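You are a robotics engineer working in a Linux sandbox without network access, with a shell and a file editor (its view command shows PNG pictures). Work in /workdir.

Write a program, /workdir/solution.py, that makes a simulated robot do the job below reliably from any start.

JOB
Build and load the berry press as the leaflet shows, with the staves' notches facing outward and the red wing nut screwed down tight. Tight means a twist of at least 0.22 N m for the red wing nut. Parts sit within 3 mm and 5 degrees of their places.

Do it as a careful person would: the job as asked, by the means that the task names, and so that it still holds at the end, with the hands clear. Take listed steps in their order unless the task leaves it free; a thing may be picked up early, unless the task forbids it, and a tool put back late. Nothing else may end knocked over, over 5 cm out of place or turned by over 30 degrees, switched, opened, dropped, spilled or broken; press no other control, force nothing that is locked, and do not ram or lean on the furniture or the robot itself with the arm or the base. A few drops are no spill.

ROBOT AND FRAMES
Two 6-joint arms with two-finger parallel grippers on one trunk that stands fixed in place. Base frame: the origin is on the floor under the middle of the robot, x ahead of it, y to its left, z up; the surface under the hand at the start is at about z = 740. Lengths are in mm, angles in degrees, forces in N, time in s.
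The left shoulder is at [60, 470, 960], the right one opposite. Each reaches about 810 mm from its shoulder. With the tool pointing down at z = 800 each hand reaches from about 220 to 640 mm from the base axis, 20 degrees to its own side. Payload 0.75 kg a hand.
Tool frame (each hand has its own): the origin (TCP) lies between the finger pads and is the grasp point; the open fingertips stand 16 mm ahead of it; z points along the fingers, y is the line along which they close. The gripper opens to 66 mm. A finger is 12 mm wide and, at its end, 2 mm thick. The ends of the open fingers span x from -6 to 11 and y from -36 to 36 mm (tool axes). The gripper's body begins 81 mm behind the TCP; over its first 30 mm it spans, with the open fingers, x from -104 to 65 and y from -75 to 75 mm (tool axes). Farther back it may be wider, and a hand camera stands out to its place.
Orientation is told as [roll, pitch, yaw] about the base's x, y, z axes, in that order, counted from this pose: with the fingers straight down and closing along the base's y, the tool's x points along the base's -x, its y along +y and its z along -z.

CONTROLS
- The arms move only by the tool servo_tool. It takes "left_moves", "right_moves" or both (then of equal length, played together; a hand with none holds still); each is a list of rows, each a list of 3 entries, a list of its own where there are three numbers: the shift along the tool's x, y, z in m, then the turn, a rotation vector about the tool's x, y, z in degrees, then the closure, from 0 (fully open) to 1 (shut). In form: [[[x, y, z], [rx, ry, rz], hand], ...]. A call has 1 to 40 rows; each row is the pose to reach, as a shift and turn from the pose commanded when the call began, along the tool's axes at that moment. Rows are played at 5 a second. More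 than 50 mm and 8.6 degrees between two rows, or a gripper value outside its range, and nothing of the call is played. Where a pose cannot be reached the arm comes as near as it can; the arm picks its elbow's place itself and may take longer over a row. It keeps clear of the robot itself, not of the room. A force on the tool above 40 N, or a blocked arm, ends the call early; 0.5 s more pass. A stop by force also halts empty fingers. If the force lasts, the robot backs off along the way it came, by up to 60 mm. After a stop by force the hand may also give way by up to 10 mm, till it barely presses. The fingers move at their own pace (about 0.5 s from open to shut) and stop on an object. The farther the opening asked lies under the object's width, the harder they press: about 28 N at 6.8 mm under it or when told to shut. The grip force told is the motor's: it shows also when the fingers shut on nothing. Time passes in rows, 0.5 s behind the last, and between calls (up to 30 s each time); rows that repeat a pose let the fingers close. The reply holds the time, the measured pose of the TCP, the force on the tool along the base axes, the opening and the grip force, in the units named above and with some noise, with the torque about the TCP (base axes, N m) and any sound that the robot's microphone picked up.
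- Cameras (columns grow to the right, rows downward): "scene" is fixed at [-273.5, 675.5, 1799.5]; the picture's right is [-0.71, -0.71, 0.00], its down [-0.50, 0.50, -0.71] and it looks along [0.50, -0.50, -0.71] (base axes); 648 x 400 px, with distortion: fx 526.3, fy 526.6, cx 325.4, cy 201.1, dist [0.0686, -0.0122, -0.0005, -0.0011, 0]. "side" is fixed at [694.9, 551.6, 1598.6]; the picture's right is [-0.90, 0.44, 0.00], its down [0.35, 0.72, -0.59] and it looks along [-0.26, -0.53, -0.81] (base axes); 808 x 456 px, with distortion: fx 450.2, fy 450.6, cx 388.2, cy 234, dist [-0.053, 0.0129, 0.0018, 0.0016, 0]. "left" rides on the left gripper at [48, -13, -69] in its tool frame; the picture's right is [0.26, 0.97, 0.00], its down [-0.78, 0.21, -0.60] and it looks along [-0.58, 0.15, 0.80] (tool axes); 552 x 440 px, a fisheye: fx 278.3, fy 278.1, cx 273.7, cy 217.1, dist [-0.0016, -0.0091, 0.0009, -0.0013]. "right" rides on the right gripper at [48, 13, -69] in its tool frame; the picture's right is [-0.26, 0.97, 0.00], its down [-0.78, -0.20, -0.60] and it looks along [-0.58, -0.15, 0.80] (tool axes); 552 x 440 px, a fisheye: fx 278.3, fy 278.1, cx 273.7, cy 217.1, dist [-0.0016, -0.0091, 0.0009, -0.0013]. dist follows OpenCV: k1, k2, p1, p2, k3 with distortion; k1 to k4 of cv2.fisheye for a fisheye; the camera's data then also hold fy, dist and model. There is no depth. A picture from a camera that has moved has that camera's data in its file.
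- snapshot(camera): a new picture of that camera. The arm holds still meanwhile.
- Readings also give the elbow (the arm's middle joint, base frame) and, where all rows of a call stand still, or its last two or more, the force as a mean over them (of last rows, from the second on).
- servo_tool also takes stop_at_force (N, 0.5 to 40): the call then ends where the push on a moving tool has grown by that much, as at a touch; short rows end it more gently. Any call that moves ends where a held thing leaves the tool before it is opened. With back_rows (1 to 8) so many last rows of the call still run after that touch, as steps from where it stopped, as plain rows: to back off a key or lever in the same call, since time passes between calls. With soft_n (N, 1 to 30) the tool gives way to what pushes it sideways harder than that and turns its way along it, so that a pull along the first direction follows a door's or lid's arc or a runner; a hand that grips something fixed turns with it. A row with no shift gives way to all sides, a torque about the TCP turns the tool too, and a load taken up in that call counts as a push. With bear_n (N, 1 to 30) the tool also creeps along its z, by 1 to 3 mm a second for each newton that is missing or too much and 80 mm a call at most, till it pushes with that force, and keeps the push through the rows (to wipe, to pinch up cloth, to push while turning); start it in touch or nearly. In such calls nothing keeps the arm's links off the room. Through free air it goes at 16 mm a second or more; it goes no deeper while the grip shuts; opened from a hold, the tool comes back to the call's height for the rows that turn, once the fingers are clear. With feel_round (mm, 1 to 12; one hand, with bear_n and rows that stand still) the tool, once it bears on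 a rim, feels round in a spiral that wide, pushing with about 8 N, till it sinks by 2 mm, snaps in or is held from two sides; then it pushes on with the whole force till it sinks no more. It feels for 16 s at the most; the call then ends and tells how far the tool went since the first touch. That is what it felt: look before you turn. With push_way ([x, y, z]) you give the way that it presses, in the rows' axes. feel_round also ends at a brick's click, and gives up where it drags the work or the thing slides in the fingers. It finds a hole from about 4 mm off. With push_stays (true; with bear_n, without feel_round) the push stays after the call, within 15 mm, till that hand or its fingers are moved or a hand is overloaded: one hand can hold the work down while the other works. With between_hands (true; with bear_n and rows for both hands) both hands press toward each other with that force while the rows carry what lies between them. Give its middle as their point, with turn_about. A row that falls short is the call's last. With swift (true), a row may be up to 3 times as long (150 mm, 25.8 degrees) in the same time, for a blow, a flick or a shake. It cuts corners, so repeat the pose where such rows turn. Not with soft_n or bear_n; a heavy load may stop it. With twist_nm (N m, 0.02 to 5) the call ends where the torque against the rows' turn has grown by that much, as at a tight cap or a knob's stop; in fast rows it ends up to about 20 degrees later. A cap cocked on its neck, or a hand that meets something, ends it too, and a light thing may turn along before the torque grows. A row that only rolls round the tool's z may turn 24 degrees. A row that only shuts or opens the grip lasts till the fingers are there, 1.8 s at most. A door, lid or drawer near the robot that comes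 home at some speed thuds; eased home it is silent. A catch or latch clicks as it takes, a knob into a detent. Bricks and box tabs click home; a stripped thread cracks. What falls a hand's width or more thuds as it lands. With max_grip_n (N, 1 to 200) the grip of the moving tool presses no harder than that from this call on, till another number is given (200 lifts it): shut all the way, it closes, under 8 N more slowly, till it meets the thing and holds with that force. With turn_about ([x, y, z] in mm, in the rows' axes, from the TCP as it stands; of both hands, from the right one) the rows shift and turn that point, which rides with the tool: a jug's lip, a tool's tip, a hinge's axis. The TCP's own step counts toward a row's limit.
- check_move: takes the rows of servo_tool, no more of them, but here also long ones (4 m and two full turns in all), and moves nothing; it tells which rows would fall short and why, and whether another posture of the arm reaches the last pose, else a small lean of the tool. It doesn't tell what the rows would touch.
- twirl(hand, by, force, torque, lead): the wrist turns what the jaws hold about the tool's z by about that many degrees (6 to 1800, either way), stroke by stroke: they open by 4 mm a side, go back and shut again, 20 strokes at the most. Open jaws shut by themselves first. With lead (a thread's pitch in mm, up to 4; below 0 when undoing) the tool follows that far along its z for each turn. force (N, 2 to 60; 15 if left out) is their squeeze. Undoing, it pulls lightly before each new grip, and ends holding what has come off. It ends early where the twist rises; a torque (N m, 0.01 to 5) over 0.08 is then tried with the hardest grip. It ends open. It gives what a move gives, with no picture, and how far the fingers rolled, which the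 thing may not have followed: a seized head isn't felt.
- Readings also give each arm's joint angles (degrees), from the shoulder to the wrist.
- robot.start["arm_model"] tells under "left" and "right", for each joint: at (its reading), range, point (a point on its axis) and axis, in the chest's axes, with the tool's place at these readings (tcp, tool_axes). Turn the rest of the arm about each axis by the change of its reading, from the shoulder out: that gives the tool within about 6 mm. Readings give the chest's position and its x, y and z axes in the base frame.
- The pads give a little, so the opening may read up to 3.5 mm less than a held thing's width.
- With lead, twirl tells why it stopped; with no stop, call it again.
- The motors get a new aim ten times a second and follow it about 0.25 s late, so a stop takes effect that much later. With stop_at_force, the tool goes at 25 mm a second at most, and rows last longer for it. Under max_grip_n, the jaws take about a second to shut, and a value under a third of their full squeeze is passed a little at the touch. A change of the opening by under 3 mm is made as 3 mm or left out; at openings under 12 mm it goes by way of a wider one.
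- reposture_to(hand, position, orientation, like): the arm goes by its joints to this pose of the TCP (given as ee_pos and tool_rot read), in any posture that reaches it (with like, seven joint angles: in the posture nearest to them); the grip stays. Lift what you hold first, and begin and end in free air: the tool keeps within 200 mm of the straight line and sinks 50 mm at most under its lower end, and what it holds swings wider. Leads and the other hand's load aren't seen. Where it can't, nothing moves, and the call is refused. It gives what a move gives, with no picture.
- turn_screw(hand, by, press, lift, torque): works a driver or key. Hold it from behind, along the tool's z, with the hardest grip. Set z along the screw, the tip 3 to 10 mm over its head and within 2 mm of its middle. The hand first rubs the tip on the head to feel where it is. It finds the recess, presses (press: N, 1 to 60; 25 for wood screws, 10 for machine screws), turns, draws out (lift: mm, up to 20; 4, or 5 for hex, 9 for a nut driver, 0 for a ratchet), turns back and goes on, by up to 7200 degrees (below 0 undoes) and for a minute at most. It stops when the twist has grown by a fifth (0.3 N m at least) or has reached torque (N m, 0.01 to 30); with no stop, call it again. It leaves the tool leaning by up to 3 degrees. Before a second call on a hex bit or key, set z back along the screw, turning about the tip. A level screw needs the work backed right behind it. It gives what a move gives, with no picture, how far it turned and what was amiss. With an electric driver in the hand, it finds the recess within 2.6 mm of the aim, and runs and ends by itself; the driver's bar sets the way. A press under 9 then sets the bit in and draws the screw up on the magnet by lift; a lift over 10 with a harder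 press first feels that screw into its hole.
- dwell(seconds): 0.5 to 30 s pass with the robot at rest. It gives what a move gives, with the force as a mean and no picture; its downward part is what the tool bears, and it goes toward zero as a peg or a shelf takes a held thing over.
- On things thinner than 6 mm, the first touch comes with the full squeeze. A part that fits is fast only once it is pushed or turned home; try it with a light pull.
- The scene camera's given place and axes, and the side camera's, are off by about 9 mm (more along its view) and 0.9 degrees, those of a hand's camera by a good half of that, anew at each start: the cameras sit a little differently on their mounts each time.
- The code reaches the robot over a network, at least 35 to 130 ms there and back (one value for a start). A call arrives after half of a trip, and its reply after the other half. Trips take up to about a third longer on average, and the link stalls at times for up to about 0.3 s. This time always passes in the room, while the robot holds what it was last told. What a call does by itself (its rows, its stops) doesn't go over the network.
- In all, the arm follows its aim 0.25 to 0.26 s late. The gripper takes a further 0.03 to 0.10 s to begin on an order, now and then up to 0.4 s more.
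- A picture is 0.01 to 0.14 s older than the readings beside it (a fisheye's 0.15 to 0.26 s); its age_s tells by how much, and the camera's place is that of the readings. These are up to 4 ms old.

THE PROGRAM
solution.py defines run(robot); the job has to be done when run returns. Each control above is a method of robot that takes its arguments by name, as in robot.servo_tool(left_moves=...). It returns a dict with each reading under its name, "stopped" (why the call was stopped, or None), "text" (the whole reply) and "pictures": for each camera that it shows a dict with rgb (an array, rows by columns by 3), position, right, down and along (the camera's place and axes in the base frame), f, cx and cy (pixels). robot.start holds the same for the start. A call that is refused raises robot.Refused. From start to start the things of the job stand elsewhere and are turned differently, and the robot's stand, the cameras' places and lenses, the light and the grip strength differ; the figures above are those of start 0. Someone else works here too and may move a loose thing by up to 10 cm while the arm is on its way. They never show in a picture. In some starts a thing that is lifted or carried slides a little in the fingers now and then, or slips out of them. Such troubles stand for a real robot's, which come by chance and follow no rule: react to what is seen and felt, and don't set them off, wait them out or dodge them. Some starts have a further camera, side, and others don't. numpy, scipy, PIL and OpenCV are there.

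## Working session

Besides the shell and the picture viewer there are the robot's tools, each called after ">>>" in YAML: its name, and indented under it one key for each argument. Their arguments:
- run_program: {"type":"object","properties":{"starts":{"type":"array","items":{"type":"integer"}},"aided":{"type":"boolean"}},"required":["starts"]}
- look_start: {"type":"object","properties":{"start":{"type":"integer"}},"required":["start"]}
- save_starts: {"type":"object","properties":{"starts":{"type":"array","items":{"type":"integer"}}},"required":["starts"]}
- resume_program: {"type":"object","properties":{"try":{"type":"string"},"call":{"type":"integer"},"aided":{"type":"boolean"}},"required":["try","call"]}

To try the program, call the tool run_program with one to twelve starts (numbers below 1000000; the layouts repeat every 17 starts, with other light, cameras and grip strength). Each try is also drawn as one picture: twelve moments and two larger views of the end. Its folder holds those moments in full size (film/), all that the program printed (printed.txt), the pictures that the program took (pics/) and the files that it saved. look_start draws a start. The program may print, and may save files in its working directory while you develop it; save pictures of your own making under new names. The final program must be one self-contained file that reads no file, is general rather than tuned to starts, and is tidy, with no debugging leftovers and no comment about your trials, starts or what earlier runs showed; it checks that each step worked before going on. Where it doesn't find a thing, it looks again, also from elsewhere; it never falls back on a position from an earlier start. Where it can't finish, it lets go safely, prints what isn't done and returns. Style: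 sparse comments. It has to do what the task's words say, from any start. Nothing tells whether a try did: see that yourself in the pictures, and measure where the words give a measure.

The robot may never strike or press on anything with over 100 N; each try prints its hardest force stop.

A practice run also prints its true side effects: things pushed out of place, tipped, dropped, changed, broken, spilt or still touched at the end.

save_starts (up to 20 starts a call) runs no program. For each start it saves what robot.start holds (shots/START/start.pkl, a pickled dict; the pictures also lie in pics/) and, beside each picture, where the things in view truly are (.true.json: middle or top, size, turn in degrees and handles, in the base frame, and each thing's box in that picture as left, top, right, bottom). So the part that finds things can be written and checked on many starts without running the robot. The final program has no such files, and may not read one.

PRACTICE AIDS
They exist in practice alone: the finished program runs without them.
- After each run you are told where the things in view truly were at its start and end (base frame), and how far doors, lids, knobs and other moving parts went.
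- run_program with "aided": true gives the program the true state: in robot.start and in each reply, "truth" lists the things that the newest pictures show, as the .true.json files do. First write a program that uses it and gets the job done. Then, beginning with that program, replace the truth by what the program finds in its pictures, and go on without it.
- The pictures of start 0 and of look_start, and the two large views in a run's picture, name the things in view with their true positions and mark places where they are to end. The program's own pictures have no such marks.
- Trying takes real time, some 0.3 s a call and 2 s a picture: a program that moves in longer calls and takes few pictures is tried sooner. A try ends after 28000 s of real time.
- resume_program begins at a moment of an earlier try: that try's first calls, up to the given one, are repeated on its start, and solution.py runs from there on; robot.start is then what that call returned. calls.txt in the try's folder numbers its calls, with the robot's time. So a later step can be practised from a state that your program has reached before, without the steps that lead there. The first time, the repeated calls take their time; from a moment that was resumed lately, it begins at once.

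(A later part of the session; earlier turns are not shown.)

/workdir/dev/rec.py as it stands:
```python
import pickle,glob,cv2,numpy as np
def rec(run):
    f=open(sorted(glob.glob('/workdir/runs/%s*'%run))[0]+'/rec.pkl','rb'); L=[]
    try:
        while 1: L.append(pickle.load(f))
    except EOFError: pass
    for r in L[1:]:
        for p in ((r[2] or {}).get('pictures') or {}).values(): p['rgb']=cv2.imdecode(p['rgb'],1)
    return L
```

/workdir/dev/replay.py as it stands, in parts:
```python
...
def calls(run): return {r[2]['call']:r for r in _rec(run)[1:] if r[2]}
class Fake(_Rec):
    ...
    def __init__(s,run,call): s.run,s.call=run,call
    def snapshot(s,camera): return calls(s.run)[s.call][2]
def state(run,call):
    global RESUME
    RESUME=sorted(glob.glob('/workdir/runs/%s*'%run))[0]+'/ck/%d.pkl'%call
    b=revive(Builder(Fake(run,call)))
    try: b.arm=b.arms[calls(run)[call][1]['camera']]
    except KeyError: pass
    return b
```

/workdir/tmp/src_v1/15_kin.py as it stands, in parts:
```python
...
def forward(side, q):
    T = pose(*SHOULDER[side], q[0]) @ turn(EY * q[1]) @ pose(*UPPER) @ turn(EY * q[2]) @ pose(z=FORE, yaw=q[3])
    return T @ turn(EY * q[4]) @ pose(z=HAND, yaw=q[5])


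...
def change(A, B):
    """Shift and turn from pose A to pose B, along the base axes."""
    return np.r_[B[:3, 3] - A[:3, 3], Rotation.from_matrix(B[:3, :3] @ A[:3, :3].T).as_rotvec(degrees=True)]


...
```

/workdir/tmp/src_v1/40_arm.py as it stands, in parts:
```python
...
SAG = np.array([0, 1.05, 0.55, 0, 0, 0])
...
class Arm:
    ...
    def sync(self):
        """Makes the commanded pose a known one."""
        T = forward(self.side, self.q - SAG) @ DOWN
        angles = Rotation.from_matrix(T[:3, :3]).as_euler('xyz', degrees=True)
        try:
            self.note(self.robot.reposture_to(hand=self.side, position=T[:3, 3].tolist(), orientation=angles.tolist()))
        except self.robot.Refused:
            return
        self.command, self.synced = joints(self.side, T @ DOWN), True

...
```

```bash
cd /workdir; W=135 ./lg 040_start223 | awk -F'[][ ]' '$2>=604 && $2<=862' | grep -v "^\S* \S* view\|look\|MARK" | cut -c1-130 | head -90
```

```text
[606 1005] plan block 0 cost 1.9 10 [62]
[606 1005] move left 0 lean 0 [265 80 740] [461.9 156 865.7] True
[607 1010] arrived [0.5 -2.8 4 -0.4 -0.8 -0.1]
[608 1015] arrived [4.9 0.4 1.6 -0.3 0.3 0.1]
[609 1015] sight block score 0.79 merit 0.35 [-2.4 1.7 0 0 0 0.7] [-1.3 -0.2 -1.6 -0.4 0.4 0]
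[611 1018] settled [0.5 -0.9 1.2 0 -1.2 0.6]
[612 1020] settled [-1.5 -0.4 -1.5 0.1 0 0.1]
[613 1021] gripped 54.90 56 28.20 [1.6 0.5 1.3 -0.1 -0.1 -0.1]
[615 1027] arrived [4.6 3.4 -5.7 0.5 0.5 0.1]
[616 1027] grip 0.62 0.62 [-0.5 0 -1 0 0.4 0.3]
[616 1027] aim 0.64 [-0.1 -0.9 -0.1 0.1 0 0]
[621 1034] settled [-2.1 1.1 -13.6 -0.1 -0.9 0]
[622 1034] grip 0.62 0.70 [0.7 0.2 -0.7 0.7 1.3 0.7]
[622 1034] aim 0.64 [0.2 0.2 0.2 -0.2 0 0]
[622 1034] gate [-2.8 1 -13 -1.4 -0.4 -0.7]
[627 1040] settled [-2.1 1.1 -9.2 -0.2 -0.5 0.1]
[628 1040] grip 0.68 0.67 [0 0 0 0 0.1 0.1]
[628 1040] aim 0.64 [-0.2 0.1 0.2 0 0 0]
[628 1040] gate [-1.9 1 -9.5 -0.2 -0.5 0]
[633 1045] settled [-1.4 0.2 -6.9 -0.3 -0.5 0.1]
[634 1045] grip 0.68 0.67 [0.1 0 -0.1 0 0.1 -0.1]
[634 1045] aim 0.65 [-0.1 0 0.1 0 0 0.1]
[634 1045] gate [-1.3 0.2 -6.9 -0.3 -0.6 0.1]
[635 1048] sunk to 17 [-3.2 1.6 -17.8 -0.1 -0.4 0.3] [1 -1.2 2.6]
[636 1050] sunk to 6 [-5.5 3.4 -6.9 -0.2 -0.4 0.3] [1.5 -1.8 3.8]
[641 1055] settled [-1.5 1.7 -7.3 -0.2 -0.2 0.1]
[642 1055] grip 0.48 0.48 [0 -0.1 0.3 -0.1 0.1 -0.2]
[642 1055] aim 0.68 [-0.1 0.1 -0.4 0.1 -0.1 0]
[642 1055] gate [-1.3 1.5 -7.2 -0.4 -0.2 0.3]
[647 1061] settled [-0.9 0.8 -6.7 -0.4 -0.3 0.2]
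[648 1061] grip 0.47 0.48 [-0.1 0 0.1 -0.1 -0.1 0]
[648 1061] aim 0.68 [0.1 -0.1 0.2 0 -0.1 0]
[648 1061] gate [-1 0.8 -7 -0.3 -0.3 0.2]
[655 1069] settled [-0.5 0.4 -5.3 -0.3 -0.3 0]
[656 1069] grip 0.48 0.48 [0 0 0 0 -0.1 -0.1]
[656 1069] aim 0.67 [0.1 0 0.2 0 0 0]
[656 1069] gate [-0.5 0.4 -5.5 -0.2 -0.4 0]
[657 1071] sunk to 0.50 [-2.5 1.4 -1.8 0.1 0.1 -0.1] [3.3 -2.5 7.7]
[658 1072] settled [-0.3 -0.1 -1.4 -0.4 -0.6 0]
[663 1077] PLACED block score 0.68 [2.6 3.4 1.4 1.5 3]
[663 1077] seated block score 0.63 [3.1 3.5 0 0 3.2] AMISS 
[664 1080] arrived [6 1.8 -2.8 0.3 0.2 -0.1]
[666 1084] arrived [5 0.4 0.2 -0.1 0.2 0]
[668 1088] arrived [5.7 2.8 2 -0.1 0 -0.3]
[670 1092] arrived [5.2 2 0.9 0 -0.1 -0.1]
[672 1096] arrived [5 1.4 -1.4 -0.1 0.4 0.1]
[673 1096] gauged block 0 5 [3.5 3.5 3.3] AMISS 
[673 1096] plan block 0 cost 3.3 10 [11]
[673 1096] move left 0 lean 0 [465.9 152.9 865.7] [461.9 156 865.7] True
[674 1102] arrived [5.6 0.4 -1.4 0.1 0.2 -0.1]
[675 1102] sight block score 0.60 merit 0.09 [-0.4 0.2 0.1 0.2 0.6 0.7] [0.3 -0.5 -2.1 -0.1 -0.2 0]
[677 1105] settled [-0.4 0.5 -0.2 0.3 -0.6 0.2]
[680 1110] settled [-1 0.8 -4.4 -0.1 -0.3 0]
[681 1111] gripped 54.90 56 29.60 [0.7 -1.8 4.4 -0.1 0.4 0]
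[687 1118] settled [-0.5 0.7 -8.8 -0.6 -0.8 0]
[688 1118] grip 0.41 0.44 [0.8 0.2 -1 0.3 1.7 -0.1]
[688 1118] aim 0.66 [0 0.2 1.9 0.2 0.2 0]
[688 1118] gate [-0.7 0.3 -9.8 -2.5 -0.9 0]
[693 1124] settled [-1.3 0.1 -6.6 -0.4 -0.9 0.1]
[694 1124] grip 0.43 0.43 [0 0 0 0 0.1 0]
[694 1124] aim 0.67 [-0.6 0.2 -0.2 0 0 0]
[694 1124] gate [-0.7 -0.2 -6.4 -0.5 -0.9 0]
[695 1126] sunk to 0.50 [-2.8 1.2 -1.8 -0.2 -0.6 0.2] [-0.6 1.5 4]
[699 1130] settled [-1.2 0.2 -4.7 -0.7 -1.1 0.1]
[704 1135] PLACED block score 0.25 [0.9 2.2 -0.4 0.7 -1]
[704 1135] seated block score 0.25 [0.9 2.2 0 0 -0.8] AMISS 
[705 1138] arrived [5.6 1.5 -0.7 0.3 0.2 -0.2]
[707 1142] arrived [4.6 2.4 -0.4 -0.2 0.2 0.1]
[709 1146] arrived [6.3 2.2 0.6 0 -0.2 -0.2]
[711 1150] arrived [5.7 0.6 0.5 -0.1 0.2 -0.3]
[713 1154] arrived [5.3 2 -5.6 0.5 0.6 -0.2]
[714 1154] gauged block 0 4 [3.8 3 -1.9] AMISS 
[714 1154] plan block 0 cost 3.7 10 [11]
[714 1154] move left 0 lean 0 [465.4 152.6 865.7] [461.9 156 865.7] True
[715 1158] arrived [2.8 3.1 -3.7 0.6 0.6 0]
[716 1158] sight block score 0.42 merit 0.03 [2.7 0.4 0 0 0.4 2.1] [-0.6 2.9 -1.4 -0.5 -0.3 -0.1]
[720 1163] settled [-0.9 0.6 -6 0.3 -0.8 0.1]
[722 1166] settled [-1.3 1.1 -3.5 0.2 -0.6 0.3]
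[723 1168] gripped 55.80 56 29.50 [1.2 -1.7 3.5 -0.4 0.8 -0.3]
[725 1171] arrived [6.2 2.4 -3.6 0 0.8 0]
[726 1171] grip 0.37 0.74 [-0.8 -0.1 0.5 -0.3 2.5 4.8]
[726 1171] aim 0.61 [-0.4 1 -0.1 0.2 0 0]
[732 1179] settled [-1 0.9 -3.8 0.2 -0.3 0.2]
[733 1179] grip 0.73 0.73 [0 -0.1 0 0 -0.1 0]
[733 1179] aim 0.64 [0.3 -0.1 -0.1 0.1 0 0.2]
[733 1179] gate [-1.5 0.9 -3.6 0 -0.3 0]
[740 1187] settled [-2.6 1.9 -17.8 -0.1 -0.1 0.1]
[741 1187] grip 0.77 0.76 [0 0 0.1 0 0 0.1]
[741 1187] aim 0.64 [0.2 0.1 -0.2 0.1 0 0.1]
[741 1187] gate [-2.8 1.8 -17.7 -0.2 0 0]
```

```bash
cd /workdir/dev; cat > ds.py <<'E'
"""ds.py RUN side [n]: running mean of reading - command (joint degrees) and events"""
from replay import *
run,side=sys.argv[1:3]; n=int(sys.argv[3]) if len(sys.argv)>3 else 14; C=calls(run); rows=[]
for c,r in sorted(C.items()):
    if r[0]=='snapshot' and r[1]['camera']==side:
        a=state(run,c).arms[side]; rows.append(np.r_[c,a.q-a.command,change(forward(side,a.command+SAG),forward(side,a.q))[:3]])
rows=np.array(rows); np.set_printoptions(precision=1)
for i in range(0,len(rows),n): print(int(rows[i,0]),rows[i:i+n,1:].mean(0))
print([(c,r[0][:4],(r[2].get('stopped') or 'reach')[:22]) for c,r in C.items() if r[0]=='reposture_to' or r[2].get('stopped') or 'reach' in r[2]['text']])
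E
python3 ds.py 040_start223 left; python3 ds.py 040_start228 left 24
```

```text
6 [ 0.1  0.6  0.7  0.1 -0.  -0.   0.2  1.2  1.9]
79 [ 0.2  1.   0.3  0.1 -0.   0.2  2.1  0.3  1.5]
122 [ 0.1  1.2  0.6 -0.  -0.2  0.1  1.   0.5 -1.9]
192 [ 0.1  1.5  0.5  0.  -0.1 -0.1  0.7  0.5 -3.3]
256 [ 0.1  0.8  0.5  0.  -0.1 -0.1  1.4  0.6  2.3]
325 [ 0.2  1.2  0.6 -0.  -0.1  0.1  0.9  1.5 -1.9]
382 [ 0.2  1.   0.4 -0.   0.1  0.   1.3  0.6  1.5]
453 [ 0.4  0.9 -0.1 -0.1  0.4  0.6  3.6  0.9  4.7]
549 [ 0.7  1.3 -0.6 -0.1  0.6  0.7  5.9  1.2  3.5]
616 [ 0.5  1.7 -0.7 -0.   0.6  0.6  5.3  1.4  0.8]
688 [ 0.5  1.9 -0.8 -0.1  0.6  0.7  5.3  1.4 -0.1]
763 [ 0.5  1.9 -0.8 -0.   0.6  0.5  5.2  1.2 -0.8]
827 [ 0.5  1.5 -0.5 -0.1  0.5  0.6  5.2  0.9  1.3]
947 [ 0.   0.9  0.4  0.   0.  -0.   0.8 -0.4  2.3]
1010 [ 0.1  1.3  0.3  0.1  0.1  0.   1.5 -0.8 -1.2]
1102 [-0.   1.7  0.5  0.  -0.   0.2  0.4 -0.4 -5.1]
1238 [-0.   1.9  0.4 -0.   0.1  0.3  0.1 -0.2 -6.6]
[(1, 'repo', 'reach'), (3, 'repo', 'reach'), (464, 'serv', 'stopped in row 6 (righ'), (465, 'repo', 'reach'), (568, 'serv', 'stopped in row 7 (righ'), (569, 'repo', 'reach'), (930, 'serv', 'reach'), (931, 'repo', 'reach'), (932, 'repo', 'reach'), (941, 'serv', 'reach'), (942, 'repo', 'reach'), (943, 'repo', 'reach'), (949, 'serv', 'reach'), (950, 'repo', 'reach'), (951, 'repo', 'reach'), (1257, 'serv', 'stopped in row 19 (lef'), (1258, 'repo', 'reach'), (1268, 'serv', 'stopped in row 8 (left'), (1269, 'repo', 'reach')]
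6 [ 0.1  0.7  0.6 -0.  -0.   0.2  0.5  0.5  2.2]
174 [ 0.   1.2  0.5  0.  -0.   0.   0.6  0.3 -1.7]
299 [ 0.1  0.8  0.5 -0.  -0.2  0.1  1.2 -0.4  2. ]
418 [ 0.1  0.9  0.8  0.  -0.3  0.1  0.5  0.5  0.2]
565 [ 0.1  0.8  0.8 -0.  -0.2  0.3  0.5  0.4  0.4]
801 [-0.   1.8  0.9  0.  -0.3  0.4 -0.2  0.1 -8. ]
[(1, 'repo', 'reach'), (3, 'repo', 'reach'), (644, 'serv', 'stopped in row 8 (righ'), (645, 'repo', 'reach'), (848, 'serv', 'stopped in row 30 (lef'), (849, 'repo', 'reach'), (859, 'serv', 'stopped in row 8 (left'), (860, 'repo', 'reach')]
```

```bash
cd /workdir/dev; python3 - <<'E'
from replay import *
np.set_printoptions(precision=1)
for run,cs in (('040_start223',(464,568)),('040_start228',(644,))):
    C=calls(run)
    for c in cs:
        print(run,c,C[c][2]['stopped'][:70])
        for k in (c-2,c-1,c,c+1,c+2,c+6): print('  ',k,C[k][0][:5],C[k][2].get('left_ee_pos'),C[k][2].get('left_tool_rot'))
E
python3 ds.py 040_start223 left 4 | sed -n 22,36p
```

```text
040_start223 464 stopped in row 6 (right hand): the held thing left the tool; the comma
   462 servo [309.1, 517.4, 1065.6] [3.8, 0.5, 6.2]
   463 servo [309.1, 517.4, 1065.6] [3.8, 0.6, 6.2]
   464 servo [309.1, 517.2, 1065.5] [3.8, 0.6, 6.3]
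   465 repos [309.1, 517.2, 1065.5] [3.8, 0.6, 6.3]
   466 servo [309.2, 517.2, 1065.6] [3.8, 0.5, 6.3]
   470 snaps None None
040_start223 568 stopped in row 7 (right hand): the held thing left the tool; the comma
   566 servo [311.9, 518.7, 1063.8] [4.2, 0.8, 6.4]
   567 servo [311.8, 518.7, 1063.8] [4.2, 0.8, 6.4]
   568 servo [311.7, 518.8, 1063.8] [4.2, 0.8, 6.4]
   569 repos [311.7, 518.8, 1063.8] [4.2, 0.8, 6.4]
   570 servo [311.7, 518.8, 1063.8] [4.2, 0.8, 6.4]
   574 servo [328.9, 118.8, 1028.1] [3.6, 1.9, -55.9]
040_start228 644 stopped in row 8 (right hand): the held thing left the tool; the comma
   642 servo [305.6, 517.6, 1061.8] [0.3, 0.7, 9.5]
   643 servo [305.5, 517.6, 1061.8] [0.3, 0.7, 9.5]
   644 servo [305.3, 517.6, 1061.8] [0.3, 0.7, 9.5]
   645 repos [305.3, 517.6, 1061.8] [0.3, 0.7, 9.5]
   646 servo [305.3, 517.6, 1061.8] [0.3, 0.7, 9.5]
   650 snaps None None
382 [ 0.2  0.6  0.7 -0.  -0.1  0.   1.2  0.8  3.2]
428 [ 0.1  0.6  0.2 -0.1  0.3 -0.1  1.3 -0.   5.7]
437 [ 0.2  1.7  0.2  0.   0.2  0.   1.4  0.9 -4.1]
449 [ 0.4  0.7  0.5 -0.1  0.1  0.4  2.4  1.   3.4]
509 [ 0.3  0.5 -0.2 -0.2  0.4  0.6  3.1 -0.7  7.9]
523 [ 0.4  1.1 -0.1 -0.2  0.3  0.8  3.4  1.   2.7]
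540 [ 0.5  1.3 -0.3  0.1  0.5  0.6  4.5  2.4  2.9]
549 [ 0.4  1.4 -0.6  0.1  0.6  0.5  4.6  1.   3.4]
557 [ 0.8  1.  -0.1 -0.1  0.3  0.9  5.1  2.2  3.4]
581 [ 0.7  1.9 -1.5 -0.2  1.   0.7  7.3  0.9  2.1]
589 [ 0.6  1.1 -0.5 -0.1  0.5  0.7  6.   0.5  4.5]
628 [ 0.5  1.6 -0.7  0.   0.6  0.5  5.2  1.7  1. ]
656 [ 0.4  2.2 -0.8 -0.   0.5  0.5  5.1  0.8 -2.9]
669 [ 0.7  1.4 -0.7 -0.2  0.5  0.8  5.7  1.7  3.3]
688 [ 0.4  1.9 -0.8  0.   0.7  0.4  4.4  0.8 -0.9]
```

```bash
cd /workdir; cat src/40_arm.py
```

```text
# ---------------------------------------------------------------- arms

OPEN = 66.0
SAG = np.array([0, 1.05, 0.55, 0, 0, 0])
FRICTION = np.array([0.12, 0.75, 0.4, 0.15, 0.15, 0.15])
MOUNTS = {'left': motion(np.array([47.7, -12.55, -69.1, -31.169, -23.951, 72.437])),
          'right': motion(np.array([47.4, 12.55, -69.85, -25.687, -33.353, 100.797]))}
LIMITS = np.array([[-174, -103, 3, -174, 1, -174], [174, 69, 177, 174, 124, 174]])
FAST, CARRY, SLOW, CREEP = (46, 8.2), (28, 7), (12, 4), (4, 2)


class Slipped(Exception):
    """A move was cut short, or a part left the fingers."""


class Arm:
    """One arm. Poses are true ones: the joints' offsets, sag and friction are allowed for here."""

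    def __init__(self, robot, side):
        self.robot, self.side = robot, side
        self.mount, self.white = MOUNTS[side], np.zeros(3)
        self.offset = self.bias = self.way = np.zeros(6)
        self.sag, self.closure, self.command, self.synced = SAG, 0.0, None, False
        self.held = self.grasp = self.grip = self.girth = None
        self.note(robot.start)
        self.command = self.q

    def note(self, reply):
        T = np.eye(4)
        T[:3, :3] = Rotation.from_euler('xyz', reply[self.side + '_tool_rot'], degrees=True).as_matrix()
        T[:3, 3] = reply[self.side + '_ee_pos']
        self.reply, self.q = reply, joints(self.side, T @ DOWN)
        self.width, self.force = reply[self.side + '_gripper_width'], np.array(reply[self.side + '_force'])

    @property
    def tool(self):
        return forward(self.side, self.q + self.offset)

    @property
    def askew(self):
        return gap(inv(self.grasp.T), self.grip)[1] > 12

    def sync(self):
        """Makes the commanded pose a known one."""
        T = forward(self.side, self.q - SAG) @ DOWN
        angles = Rotation.from_matrix(T[:3, :3]).as_euler('xyz', degrees=True)
        try:
            self.note(self.robot.reposture_to(hand=self.side, position=T[:3, 3].tolist(), orientation=angles.tolist()))
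        except self.robot.Refused:
            return
        self.command, self.synced = joints(self.side, T @ DOWN), True

    def play(self, rows, command, **options):
        self.note(self.robot.servo_tool(**{self.side + '_moves': rows}, **options))
        self.command = command
        if self.reply['stopped']:
            log('STOPPED', self.reply['stopped'])  #D
            why, self.command, self.synced = self.reply['stopped'], self.q - SAG / 2, False
            self.sag, self.way = SAG, np.zeros(6)
            raise Slipped(why)
        if 'out of reach' in self.reply['text']:
            log('SHORT', [l[:170] for l in self.reply['text'].split('\n') if 'out of reach' in l])  #D
            short = gap(forward(self.side, command + SAG), forward(self.side, self.q))[0]
            self.command, self.sag, self.way = self.q - SAG / 2, SAG, np.zeros(6)
            self.sync()
            if short > 14:
                raise Slipped('out of reach')

    def send(self, commands, **options):
        """Plays joint commands as rows, in as few calls as may be."""
        while commands:
            poses = [forward(self.side, q) for q in [self.command] + commands[:40]]
            n = (np.cumsum([gap(a, b)[1] for a, b in zip(poses, poses[1:])]) < 176).sum()
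            steps = [offset(inv(poses[0]) @ T) for T in poses[1:n + 1]]
            rows = [[(d[:3] / 1000).tolist(), d[3:].tolist(), self.closure] for d in steps]
            self.play(rows, commands[n - 1], **options)
            commands = commands[n:]

    def roll(self, angle, pace, **options):
        calls = int(abs(angle) / min(39 * pace, 190)) + 1
        share = angle / calls
        angles = np.linspace(0, share, int(abs(share) / pace) + 2)[1:]
        rows = [[[0, 0, 0], [0, 0, float(a)], self.closure] for a in angles]
        for _ in range(calls):
            self.play(rows, self.command + [0, 0, 0, 0, 0, share], **options)

    def rows(self, path, pace):
        """Commands, a row apart, along a path of true joint angles; friction is led by its width."""
        q, line = self.q, [self.command]
        for goal in np.asarray(path) - self.offset:
            self.way = np.where(np.abs(goal - q) > 0.04, np.sign(goal - q), self.way)
            q = np.where(np.abs(goal - q) > 0.04, goal, q)
            end = np.clip(q - self.sag + FRICTION * self.way, *LIMITS)
            line.extend(np.linspace(line[-1], end, int(np.abs(end - line[-1]).max() / 3) + 2)[1:])
        poses = [forward(self.side, q) for q in line]
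        length = np.cumsum([0] + [max(np.divide(gap(a, b), pace)) + 1e-6 for a, b in zip(poses, poses[1:])])
        marks = np.linspace(0, length[-1], int(length[-1]) + 2)[1:]
        return list(np.transpose([np.interp(marks, length, column) for column in np.transpose(line)]))

    def follow(self, path, pace=SLOW, rest=2, **options):
        rows = self.rows(path, pace)
        self.send(rows + rows[-1:] * rest, **options)
        sag = np.clip(self.q - self.command + FRICTION * self.way, SAG - 0.6, SAG + 0.6)
        self.sag = self.sag + (sag - self.sag) * [0.5, 1, 1, 0.3, 0.3, 0.3]

    def line(self, goal, start=None):
        """Joint angles along a straight move of the tool."""
        start = self.tool if start is None else start
        d, pivot = change(start, goal), pose(*start[:3, 3])
        steps = np.linspace(0, 1, int(norm(d[:3]) / 12) + 2)[1:]
        return [joints(self.side, pivot @ motion(d * s) @ inv(pivot) @ start) for s in steps]

    def move(self, goal, pace=SLOW, **options):
        self.follow(self.line(goal), pace, **options)

    def miss(self, goal, point):
        return np.r_[apply(goal, point) - apply(self.tool, point), change(self.tool, goal)[3:]]

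    def settle(self, goal, point=np.zeros(3), within=0.5):
        """Brings a point that rides with the tool to its place."""
        for _ in range(3):
            d = self.miss(goal, point)
            if norm(d[:2]) < 3.5 and abs(d[2]) < 2 and norm(d[3:5]) < 1.2:
                break
            self.move(goal)
        self.steer(goal, point, within)

    def steer(self, goal, point, within):
        """Takes out what the point is off sideways, by the wrist, which has the least friction."""
        for _ in range(4):
            d = self.miss(goal, point)
            if norm(d[:2]) < within and abs(d[5]) < 0.8:
                break
            J = jacobian(self.side, self.q + self.offset)
            J[:3] += np.cross(np.radians(J[3:].T), self.tool[:3, :3] @ point).T
            weight = np.array([3, 3, 0.2, 0.3, 0.3, 1])
            dq = np.linalg.lstsq(J[:, 3:] * weight[:, None], d * weight, rcond=None)[0]
            self.way = self.way * [0, 0, 0, 1, 1, 1]
            self.follow([self.q + self.offset + np.r_[0, 0, 0, np.clip(dq, -2, 2)]], rest=1)
        log('settled', self.miss(goal, point))  #D

    def ease(self):
        """Takes the strain off the joints, where the hand is."""
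        self.sag, self.way = SAG, np.zeros(6)
        self.send(self.rows([self.q + self.offset], SLOW))

    def open(self, width=OPEN):
        self.held, self.closure = None, 1 - min(width, OPEN) / OPEN
        for _ in range(3):
            try:
                return self.send([self.command] * 3, max_grip_n=200)
            except Slipped:
                self.sync()

    def close(self, force):
        self.closure = 1.0
        self.send([self.command] * 3, max_grip_n=force)

    def picture(self):
        return self.robot.snapshot(camera=self.side)['pictures'][self.side]

    def view(self, pic=None, q=None, width=None):
        q = self.q if q is None else q
        view = View(pic or self.picture(), forward(self.side, q + self.offset), self.mount, self.white,
                    fingers(width or self.width, held=True, seen=0))
        view.side, view.q = self.side, q
        return view

    def adopt(self, view):
        """Takes the tool pose that a fit has found."""
        self.offset = joints(self.side, view.tool) - view.q

    def tune_camera(self, shots):
        """The table's colour, and the camera's place as the open fingers show it."""
        grid = np.mgrid[60:500:6, 20:200:6].reshape(2, -1).T
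        samples = []
        for pic, q in shots:
            view = self.view(pic, q)
            P = view.on_level(grid, TABLE)
            u, v = grid[view.lens.inside(grid) & (P[:, 0] > 300) & (P[:, 0] < 620) & (np.abs(P[:, 1]) < 560)].T
            samples.append(np.log(pic['rgb'][v, u] + 10.0))
        self.white = np.median(np.vstack(samples), 0)
        mean = dict(shots[0][0], rgb=np.mean([pic['rgb'] for pic, _ in shots], 0))
        fits = []
        for depth in (0, -6, 6):
            view, pair = View(mean, np.eye(4), MOUNTS[self.side] @ pose(z=depth), self.white), fingers(self.width)
            fit(view, pair, (4, 4, 4, 0.35, 0.35, 0.35), reach=36)
            fits.append((min(finger.score for finger in pair), view.camera))
        self.mount = max(fits, key=first)[1]
        log(self.side, 'mount', change(MOUNTS[self.side], self.mount), [round(f[0], 2) for f in fits])  #D
```

```bash
cd /workdir; cat src/50_bench.py
```

```text
# ---------------------------------------------------------------- the bench

class Seat:
    """A place on the press: its pose on the base and the depth to which it holds a part.

    The part comes from `aside` to the `mouth` and goes down by `stages`; into a `narrow` one it creeps.
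    It slides home by itself from the height `fall`, and is in when it seems no higher than `proud`.
    Where the seat doesn't guide it, `play` is how far off it may end.
    """

    def __init__(self, kind, at, depth, stages, aside=(0, 0), mouth=(0, 0),
                 narrow=False, fall=0.0, proud=4.0, play=None):
        self.kind, self.at, self.depth, self.stages = kind, at, depth, stages
        self.aside, self.mouth, self.narrow = pose(*aside), pose(*mouth), narrow
        self.fall, self.proud, self.play = fall, proud, play

    def error(self, T):
        """How far a part at this pose on the base is from its place, along and about the seat's axes."""
        T = inv(self.at) @ T
        spin = wrap(yaw_of(T), self.kind.period) * (self.kind not in (PLATE, NUT))
        return np.r_[apply(T, self.kind.middle) - self.kind.middle, lean_of(T), spin]

    def rejects(self, T):
        d = self.error(T)
        turned, astray = abs(d[4]) > 3.3 and self.kind is not STAVE, self.play and norm(d[:2]) > self.play
        return bool(d[2] > self.proud or d[3] > 12 or turned or astray)


LOAD, THREAD = FLOOR + 62, 195.0
SEATS = {
    BAG: [Seat(BAG, pose(yaw=a) @ pose(y=29.9, z=FLOOR), 17.5, [7.5], (0, 12), play=1.8) for a in (0, 180)],
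    STAVE: [Seat(STAVE, pose(yaw=a) @ pose(y=62.7, z=FLOOR), 17.5, [7.5], (0, 8), proud=8) for a in range(0, 360, 36)],
    HOOP: [Seat(HOOP, pose(z=FLOOR + 77), 18.5, [], fall=11, play=1.9)],
    BOARD: [Seat(BOARD, pose(yaw=a) @ pose(y=27.5, z=LOAD), 33, [29, 24, 18], (0, 12), (0, -1.6), narrow=True, play=2.0)
            for a in (0, 180)],
    BLOCK: [Seat(BLOCK, pose(yaw=a) @ pose(x=24, z=LOAD + 13.7), 27, [17, 6], (10, 0), (2, 0), play=1.7)
            for a in (0, 180)],
    PLATE: [Seat(PLATE, pose(z=LOAD + 49.7), SPINDLE_TOP - LOAD - 49.7, [49, 43, 30], narrow=True)],
    NUT: [Seat(NUT, pose(z=THREAD), SPINDLE_TOP - THREAD, [11], narrow=True, fall=3)],
}
SWEEPS = (  # outlooks: angle inward and distance from the shoulder, and the hand's tilt
    [(-5, 250, -5), (25, 250, -5), (55, 270, -5), (55, 470, 8), (25, 470, 8), (-5, 470, 8)],
    [(-20, 380, 0), (10, 360, 0), (40, 360, 0), (70, 400, 0), (40, 520, 15), (10, 520, 15),
     (10, 210, -15), (40, 210, -15)],
)
ARM_DOUBT, TUMBLED = (4, 4, 3, 0.6, 0.6, 0.6), (6, 6, 6, 3, 3, 8)
PLAY = {BAG: (2, 1, 2.5, 1.5, 0.5, 5), HOOP: (2.5, 0.7, 2.5, 4, 5, 2.5)}


class Unfinished(Exception):
    pass


class Bench:
    """What is known of the table, and the ways to look at it and to move over it."""

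    def __init__(self, robot):
        self.arms = {side: Arm(robot, side) for side in SHOULDER}
        self.base = self.front = self.busy = None
        self.things, self.missing, self.fixtures, self.walls = [], [], [], np.zeros((0, 3))

    def of(self, kind):
        return [thing for thing in self.things if thing.kind is kind]

    def holder(self):
        return next((arm for arm in self.arms.values() if arm.held), None)

    def at_press(self, thing):
        return norm((apply(thing.T, thing.kind.middle) - self.base[:3, 3])[:2]) < 140

    def relief(self, *without):
        press = apply(self.base, np.vstack([BASE.skin(1.5), SPINDLE.skin(1.5), SPOUT.skin(1.5)]))
        loose = [thing.points() for thing in self.things + self.fixtures if thing not in without]
        return Relief(np.vstack([press, self.walls + 330 * EZ] + loose))

    @staticmethod
    def outlook(side, angle, radius, tilt, z=1030):
        angle *= -np.sign(SHOULDER[side][1])
        return pose(*(SHOULDER[side] + polar(angle, radius))[:2], z, angle) @ turn(EY * -tilt) @ DOWN

    def cloud(self, arm):
        """Points of the hand and its load in the tool's frame, and the lowest of them."""
        if arm.held:
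            shape = arm.held.kind.shape
            return np.vstack([hand_cloud(arm.side, round(arm.width)), apply(arm.grip, shape.skin(4))]), arm.grip[:3, 3]
        return hand_cloud(arm.side, round(arm.width)), np.array([4.0, 0, 16])

    def travel(self, arm, goal):
        if self.busy not in (None, arm):
            self.park(self.busy)
        self.busy = arm
        if not arm.synced:
            arm.sync()
        path = route(arm.side, arm.tool, goal, *self.cloud(arm), self.relief(arm.held), 780 if arm.held else 825)
        arm.sag = SAG
        arm.follow(path + np.linspace(0, arm.offset - arm.bias, len(path)), CARRY if arm.held else FAST)
        arm.offset = arm.bias
        log('arrived', change(goal, arm.tool))  #D

    def park(self, arm):
        self.busy = None
        goal = self.outlook(arm.side, -10, 260, 0, 1060)
        if self.base is None:
            arm.follow([joints(arm.side, goal)], FAST, 0)
        else:
            self.travel(arm, goal)
        self.busy = None

    def sweep(self, arm, goals):
        shots = []
        for goal in goals:
            if self.base is None:
                arm.follow([joints(arm.side, goal)], FAST)
            else:
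                self.travel(arm, goal)
            shots.append((arm.picture(), arm.q))
        self.park(arm)
        return shots

    def closeups(self, side):
        """Tool poses from which an arm sees the base from as near as it can."""
        for aslant in (-25, 25):
            yaw = heading(self.base[:3, 3] - SHOULDER[side]) + aslant
            reach = (self.base[:3, 3] - polar(yaw, 110) - SHOULDER[side]) * [1, 1, 0]
            p = SHOULDER[side] + unit(reach) * min(norm(reach), 590)
            yield lean_to_reach(side, pose(*p[:2], 985, yaw) @ DOWN, np.zeros(3))

    def tune_arms(self, shots):
        base, offsets = calibrate([arm.view(*shot) for arm in shots for shot in shots[arm]])
        if base is not None:
            self.base = base
            for arm in shots:
                arm.offset = arm.bias = offsets[arm.side]
            log('base', offset(base), offsets)  #D

    def survey(self):
        """Looks the table over, tunes cameras and arms on the base, and notes where the parts are."""
        for arm in self.arms.values():
            arm.sync()
            self.park(arm)
        shots = {arm: [] for arm in self.arms.values()}
        for places in SWEEPS:
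            for arm in shots:
                shots[arm] += self.sweep(arm, [self.outlook(arm.side, *place) for place in places])
                arm.tune_camera(shots[arm])
            self.tune_arms(shots)
            if self.base is None:
                continue
            for arm in shots:
                shots[arm] += self.sweep(arm, self.closeups(arm.side))
            self.tune_arms(shots)
            views = [arm.view(*shot) for arm in shots for shot in shots[arm]]
            self.front, self.walls, self.things, self.fixtures = table_front(views), walls(views), [], []
            log('front', self.front)  #D
            if min([self.gather(views, kind) for kind in (HOOP, STAVE, BAG, NUT, PLATE, BLOCK, BOARD)]) > 0.3:
                break
        if self.base is None:
            raise Unfinished('the press base was not found')
        for kind, seats in SEATS.items():
            while len(self.of(kind)) < len(seats):
                self.find(Thing(kind, self.base))

    def overlooks(self, p):
        """Arms and tool poses from which a point of the table and its surroundings can be seen."""
        side = nearer(p)
        reach, inward = (p - SHOULDER[side])[:2], -np.sign(SHOULDER[side][1])
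        for aslant, short in ((0, 70), (14, 130), (-14, 130), (0, 0)):
            radius = np.clip(norm(reach) - short, 210, 470)
            tilt = np.clip((norm(reach) - short - radius) / 6, -15, 20)
            T = self.outlook(side, np.clip(inward * heading(reach) + aslant, -30, 70), radius, tilt)
            yield self.arms[side], T @ pose(yaw=2.2 * inward * aslant)

    def lose(self, thing):
        """Gives up a part's place. A stave is looked for later, when those in the rack no longer hide it."""
        log('LOST', thing.kind.name, thing.T[:3, 3])  #D
        self.things.remove(thing)
        hidden = any(norm((thing.T - t.T)[:2, 3]) < 130 for t in self.of(STAVE) if not t.seat and not t.tumbled)
        if thing.kind is STAVE and hidden and not self.at_press(thing):
            self.missing.append(thing)
        else:
            self.find(thing)

    def witness(self, arm, goal, colour):
        self.travel(arm, goal)
        if arm.width < OPEN - 4:
            arm.open()
        press = apply(self.base, np.vstack([BASE.skin(1.5), SPINDLE.skin(1.5)]))
        known = [t.points() for t in self.things + self.fixtures if t.kind is not HEAP]
        return Witness(arm.view(), colour, [press] + known)

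    def places(self, p, reach):
        """A grid of points round a place, at several heights over what stands there."""
        x, y = np.clip(p[0] + span(reach, 6), self.front - 30, 690), np.clip(p[1] + span(reach, 6), -700, 700)
        P, relief = np.stack(np.meshgrid(np.unique(x), np.unique(y), 0.0), -1), self.relief()
        ground = np.maximum(relief.levels[0][relief.cells(P.reshape(-1, 3))], TABLE).reshape(*P.shape[:3], 1)
        return P + (ground + np.array([[6], [18], [35], [60]])) * EZ

    def find(self, thing):
        """Looks for a part: first near the place where it was, then all over the table."""
        kind, p, witnesses, tried = thing.kind, thing.T[:3, 3], [], []
        near = list(self.overlooks(p))
        tours = [(near[:1], 0), (near[1:3], 170), (near[3:], 250)]
        tours += [([(arm, self.outlook(side, *place)) for place in sweep], 1200)
                  for sweep in SWEEPS for side, arm in self.arms.items()]
        shaken, thing.shaken, thing.seat, thing.amiss = thing.shaken, True, None, False
        for tour, reach in tours:
            with self.avoiding(p):
                witnesses += [self.witness(arm, goal, kind.shape.colour) for arm, goal in tour]
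            for witness in witnesses[-len(tour):]:
                witness.view.own += [Body(t.kind.parts, t.T, seen=0) for t in self.of(kind)]
            bodies = [body for witness in witnesses[-len(tour):] for body in spot(witness.view, kind)]
            bodies = sorted((b for b in bodies if b.merit > 0.2 and self.vacant(b)), key=lambda b: -b.merit)
            log('search', *[(round(float(b.merit), 2), offset(b.T)[[0, 1, 2, 5]]) for b in bodies[:3]])  #D
            if bodies and bodies[0].merit > 0.3 and not shaken:
                thing.T = bodies[0].T
                return self.things.append(thing)
            if not reach:
                continue
            hints = [b.T[:3, 3] for b in bodies[:1]] + list(leads(witnesses, self.places(p, reach), kind.radius))
            for hint in islice((h for h in hints if all(norm((h - old)[:2]) > 40 for old in tried)), 3):
                tried.append(hint)
                if self.study(thing, hint, [b.T for b in bodies]):
                    return self.things.append(thing)
        raise Unfinished('the ' + kind.name + ' was not found again')

    @contextmanager
    def avoiding(self, p):
        """Keeps the hands off a place where something may stand."""
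        self.fixtures.append(Thing(HEAP, pose(p[0], p[1], TABLE)))
        try:
            yield
        finally:
            self.fixtures.pop()

    def vantages(self, p):
        """An arm and tool poses from which it sees a point from near by and from several sides."""
        side, relief, goals = nearer(p), self.relief(), []
        points = [np.array([-60, 0, height]) for height in (110, 150, 190)]
        for aslant in (-90, -45, 0, 45, 90):
            frame = pose(*p, heading(p - SHOULDER[side]) + aslant)
            ways = [lean_to_reach(side, frame @ pose(*point) @ DOWN, point) for point in points]
            goals += [T for T in ways if rate(side, T, OPEN, relief, 0) < np.inf
                      and relief.room(apply(T, hand_cloud(side, OPEN))) > 7][:1]
        return self.arms[side], goals

    def study(self, thing, p, hunches):
        """Looks at a place from several sides for a part in any attitude; False if it isn't there."""
        kind = thing.kind
        places, middle = self.places(p, max(42, kind.radius)).reshape(-1, 3), pose(*kind.middle)
        with self.avoiding(p):
            arm, goals = self.vantages(np.r_[p[:2], np.median(places[:, 2]) - 5])
            witnesses = [self.witness(arm, goal, ON_TABLE.get(kind.shape.colour, kind.shape.colour)) for goal in goals]
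        if not witnesses:
            return False
        search, fits = Search(kind, witnesses, self.relief()), []
        hunches = [T @ middle for T in hunches if norm((T[:3, 3] - p)[:2]) < 50]
        for T in search.variants(search.best(places)) + hunches[:2]:
            probe, scores = Thing(kind, T @ inv(middle)), []
            for witness in witnesses:
                body = self.look(arm, {probe: TUMBLED}, False, 12, copy(witness.view))[1][probe]
                scores.append((body.score, body.count))
                probe.T = body.T if body.score > 0.4 and body.count > 25 else probe.T
            scores, counts = np.transpose(scores)
            colour = search.score((probe.T @ middle)[None])[1][0]
            fits.append((np.average(scores, weights=counts), colour, counts.sum(), probe.T))
            log('  fit', *fits[-1][:3], T[:3, 3], T[2, :3], scores)  #D
        edges, colour, count, T = max(fits, key=lambda f: f[0] + 0.5 * f[1] + 0.04 * f[3][2, 2])
        log('study', kind.name, p, len(goals), edges, colour, count, apply(T, kind.middle), 'lean %.0f' % lean_of(T), true_pose(kind, T))  #D
        if edges < 0.4 or colour < max(0.025, 0.52 - edges) or count < 80 or apply(T, kind.middle)[0] > 700:
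            return False
        thing.T = kind.settled(T)
        return True

    def check_base(self, arm):
        view, bodies = self.look(arm, press=True, reach=20)
        if view.score > 0.5:
            arm.adopt(view)
        return view.score > 0.5

    def place_base(self, arm):
        """Measures where the base has been shifted to, and takes along what is seated on it; False if it isn't seen."""
        pic, steady, fits = arm.picture(), (1, 1, 3, 0.5, 0.5, 0.3), []
        found = sight_base(arm.view(pic), steady, yaw_of(self.base))
        load = [(t.kind.shape, inv(self.base) @ t.T) for t in self.things if t.seat]
        for spin in span(18, 9):
            start = (found[1] if found else self.base) @ pose(yaw=spin)
            view, body = arm.view(pic), Body(PRESS + load, start, (8, 8, 0, 0, 0, 3))
            fit(view, [body], steady, 24)
            fits.append((view, body))
        view, body = max(fits, key=lambda f: f[1].score)
        log('place base %.2f' % body.score, bool(found), change(self.base, body.T))  #D
        show(view, {'press': body})  #D
        if body.score < (0.42 if load else 0.63):
            return False
        for thing in self.things:
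            thing.T = body.T @ inv(self.base) @ thing.T if thing.seat else thing.T
        self.base = body.T
        arm.adopt(view)
        return True

    def find_base(self):
        for arm, goal in self.overlooks(self.base[:3, 3]):
            self.travel(arm, goal)
            if self.place_base(arm):
                return
        raise Unfinished('the press base was not found again')

    def vacant(self, body):
        """Whether a body that was seen can be a further part, going by the ones that are known."""
        kind, eye = body.kind, body.view.camera[:3, 3]
        p = apply(body.T, kind.middle)
        if any(np.linalg.norm((t.points() - p)[:, :2], axis=1).min() < 8 for t in self.things):
            return False
        known = [(t.kind.shape, t.T, 1) for t in self.things]
        explained = covered(eye, eye + 3 * (apply(body.T @ kind.parts[0][1], kind.shape.skin(6)) - eye), known).mean()
        return explained < 0.5 and norm((p - self.base[:3, 3])[:2]) > 80 and p[0] > self.front - 50

    def gather(self, views, kind):
        """Adds the missing parts of a kind that the views show; returns the least merit among them."""
        merits = [1.0]
        for group, fixture, shifts in ((STAVE_ROWS, RACK, span(88, 44)), (BAG_PAIR, TRAY, [0])):
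            best = group.shape is kind.shape and not self.of(kind) and spot_group(views, group, shifts)
            if best and best.merit > 0.2:
                facing = best.T @ pose(yaw=180 * (best.T[0, 1] > 0))
                self.things += [Thing(kind, facing @ at) for _, at in group.parts]
                self.fixtures.append(Thing(fixture, best.T))
                merits.append(best.merit)
                log('group', group.name, offset(best.T), best.merit)  #D
        if len(self.of(kind)) < len(SEATS[kind]):
            for body in sorted((body for view in views for body in spot(view, kind)), key=lambda b: -b.merit):
                if len(self.of(kind)) < len(SEATS[kind]) and body.merit > 0.2 and self.vacant(body):
                    self.things.append(Thing(kind, body.T))
                    merits.append(body.merit)
                    log('found', kind.name, offset(body.T), body.merit)  #D
        return min(merits) * (len(self.of(kind)) == len(SEATS[kind]))

    @staticmethod
    def feel_grip(arm, view):
        """Measures how the part sits in the fingers: much as before, unless the picture speaks against that."""
        play = np.array(PLAY.get(arm.held.kind, (2.5, 0.7, 2.5, 1.5, 5, 2.5)))
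        droop, twist = (span(2 * s, 2) if s > 3 else [0] for s in play[3::2])
        pitch = span(12, 1.5) if play[4] > 3 else [0]
        kept, slid = (Body(arm.held.kind.parts, arm.grip, share * play, held=True, pivot=arm.grasp.pads)
                      for share in (0.25, 1))
        swing(view, slid, [span(6, 2), [0], span(6, 2), droop, pitch, twist])
        fit(view, [slid], reach=6)
        fit(view, [kept], reach=3)
        best = slid if slid.score > max(kept.score + 0.03, 0.32) else kept
        log('grip %.2f %.2f' % (kept.score, slid.score), best.d)  #D
        arm.grip = best.T

    def look(self, arm, doubts=None, press=False, reach=14, view=None):
        """Fits the press and the doubted things to a picture, and the held part to a new one; gives view and bodies."""
        fresh, view, doubts = not view, view or arm.view(), doubts or {}
        shades = ON_PRESS if press or arm.held else ON_TABLE
        view.masks.update({colour: view.mask(shade) for colour, shade in shades.items()})
        if arm.held and fresh:
            self.feel_grip(arm, view)
        bodies = {'press': Body(PRESS, self.base, seen=press)}
        for thing in dict.fromkeys([*self.things, *doubts]):
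            if thing is arm.held:
                bodies[thing] = Body(thing.kind.parts, arm.grip, held=True)
            elif norm(thing.T[:3, 3] - view.camera[:3, 3]) < 330 or thing in doubts:
                middle = pose(*apply(thing.T, thing.kind.middle), yaw_of(thing.T))
                sigma = doubts.get(thing, 0)
                bodies[thing] = Body(thing.kind.parts, thing.T, sigma, pivot=middle, seen=thing in doubts)
        fit(view, list(bodies.values()), ARM_DOUBT, reach)
        show(view, bodies)  #D
        return view, bodies

    def register(self, arm, doubts=None, reach=16):
        """Measures where the hand is over the press, searching round the expected place; False if it isn't there."""
        views = [self.look(arm, doubts, True, reach)[0]]
        for shift in sorted(product(span(24, 12), span(24, 12), [0]), key=norm):
            if views[-1].score > 0.43:
                break
            view = arm.view(views[0].pic)
            view.tool = shifted(view.tool, shift)
            views.append(self.look(arm, doubts, True, 16, view)[0])
        views[0].score += 0.1
        view = max(views, key=lambda view: view.score)
        log('aim %.2f' % (view.score - 0.1 * (view is views[0])), 'TRIES %d' % len(views) if len(views) > 1 else '', change(arm.tool, view.tool))  #D
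        if view.score > 0.33:
            arm.adopt(view)
        return view.score > 0.33
```

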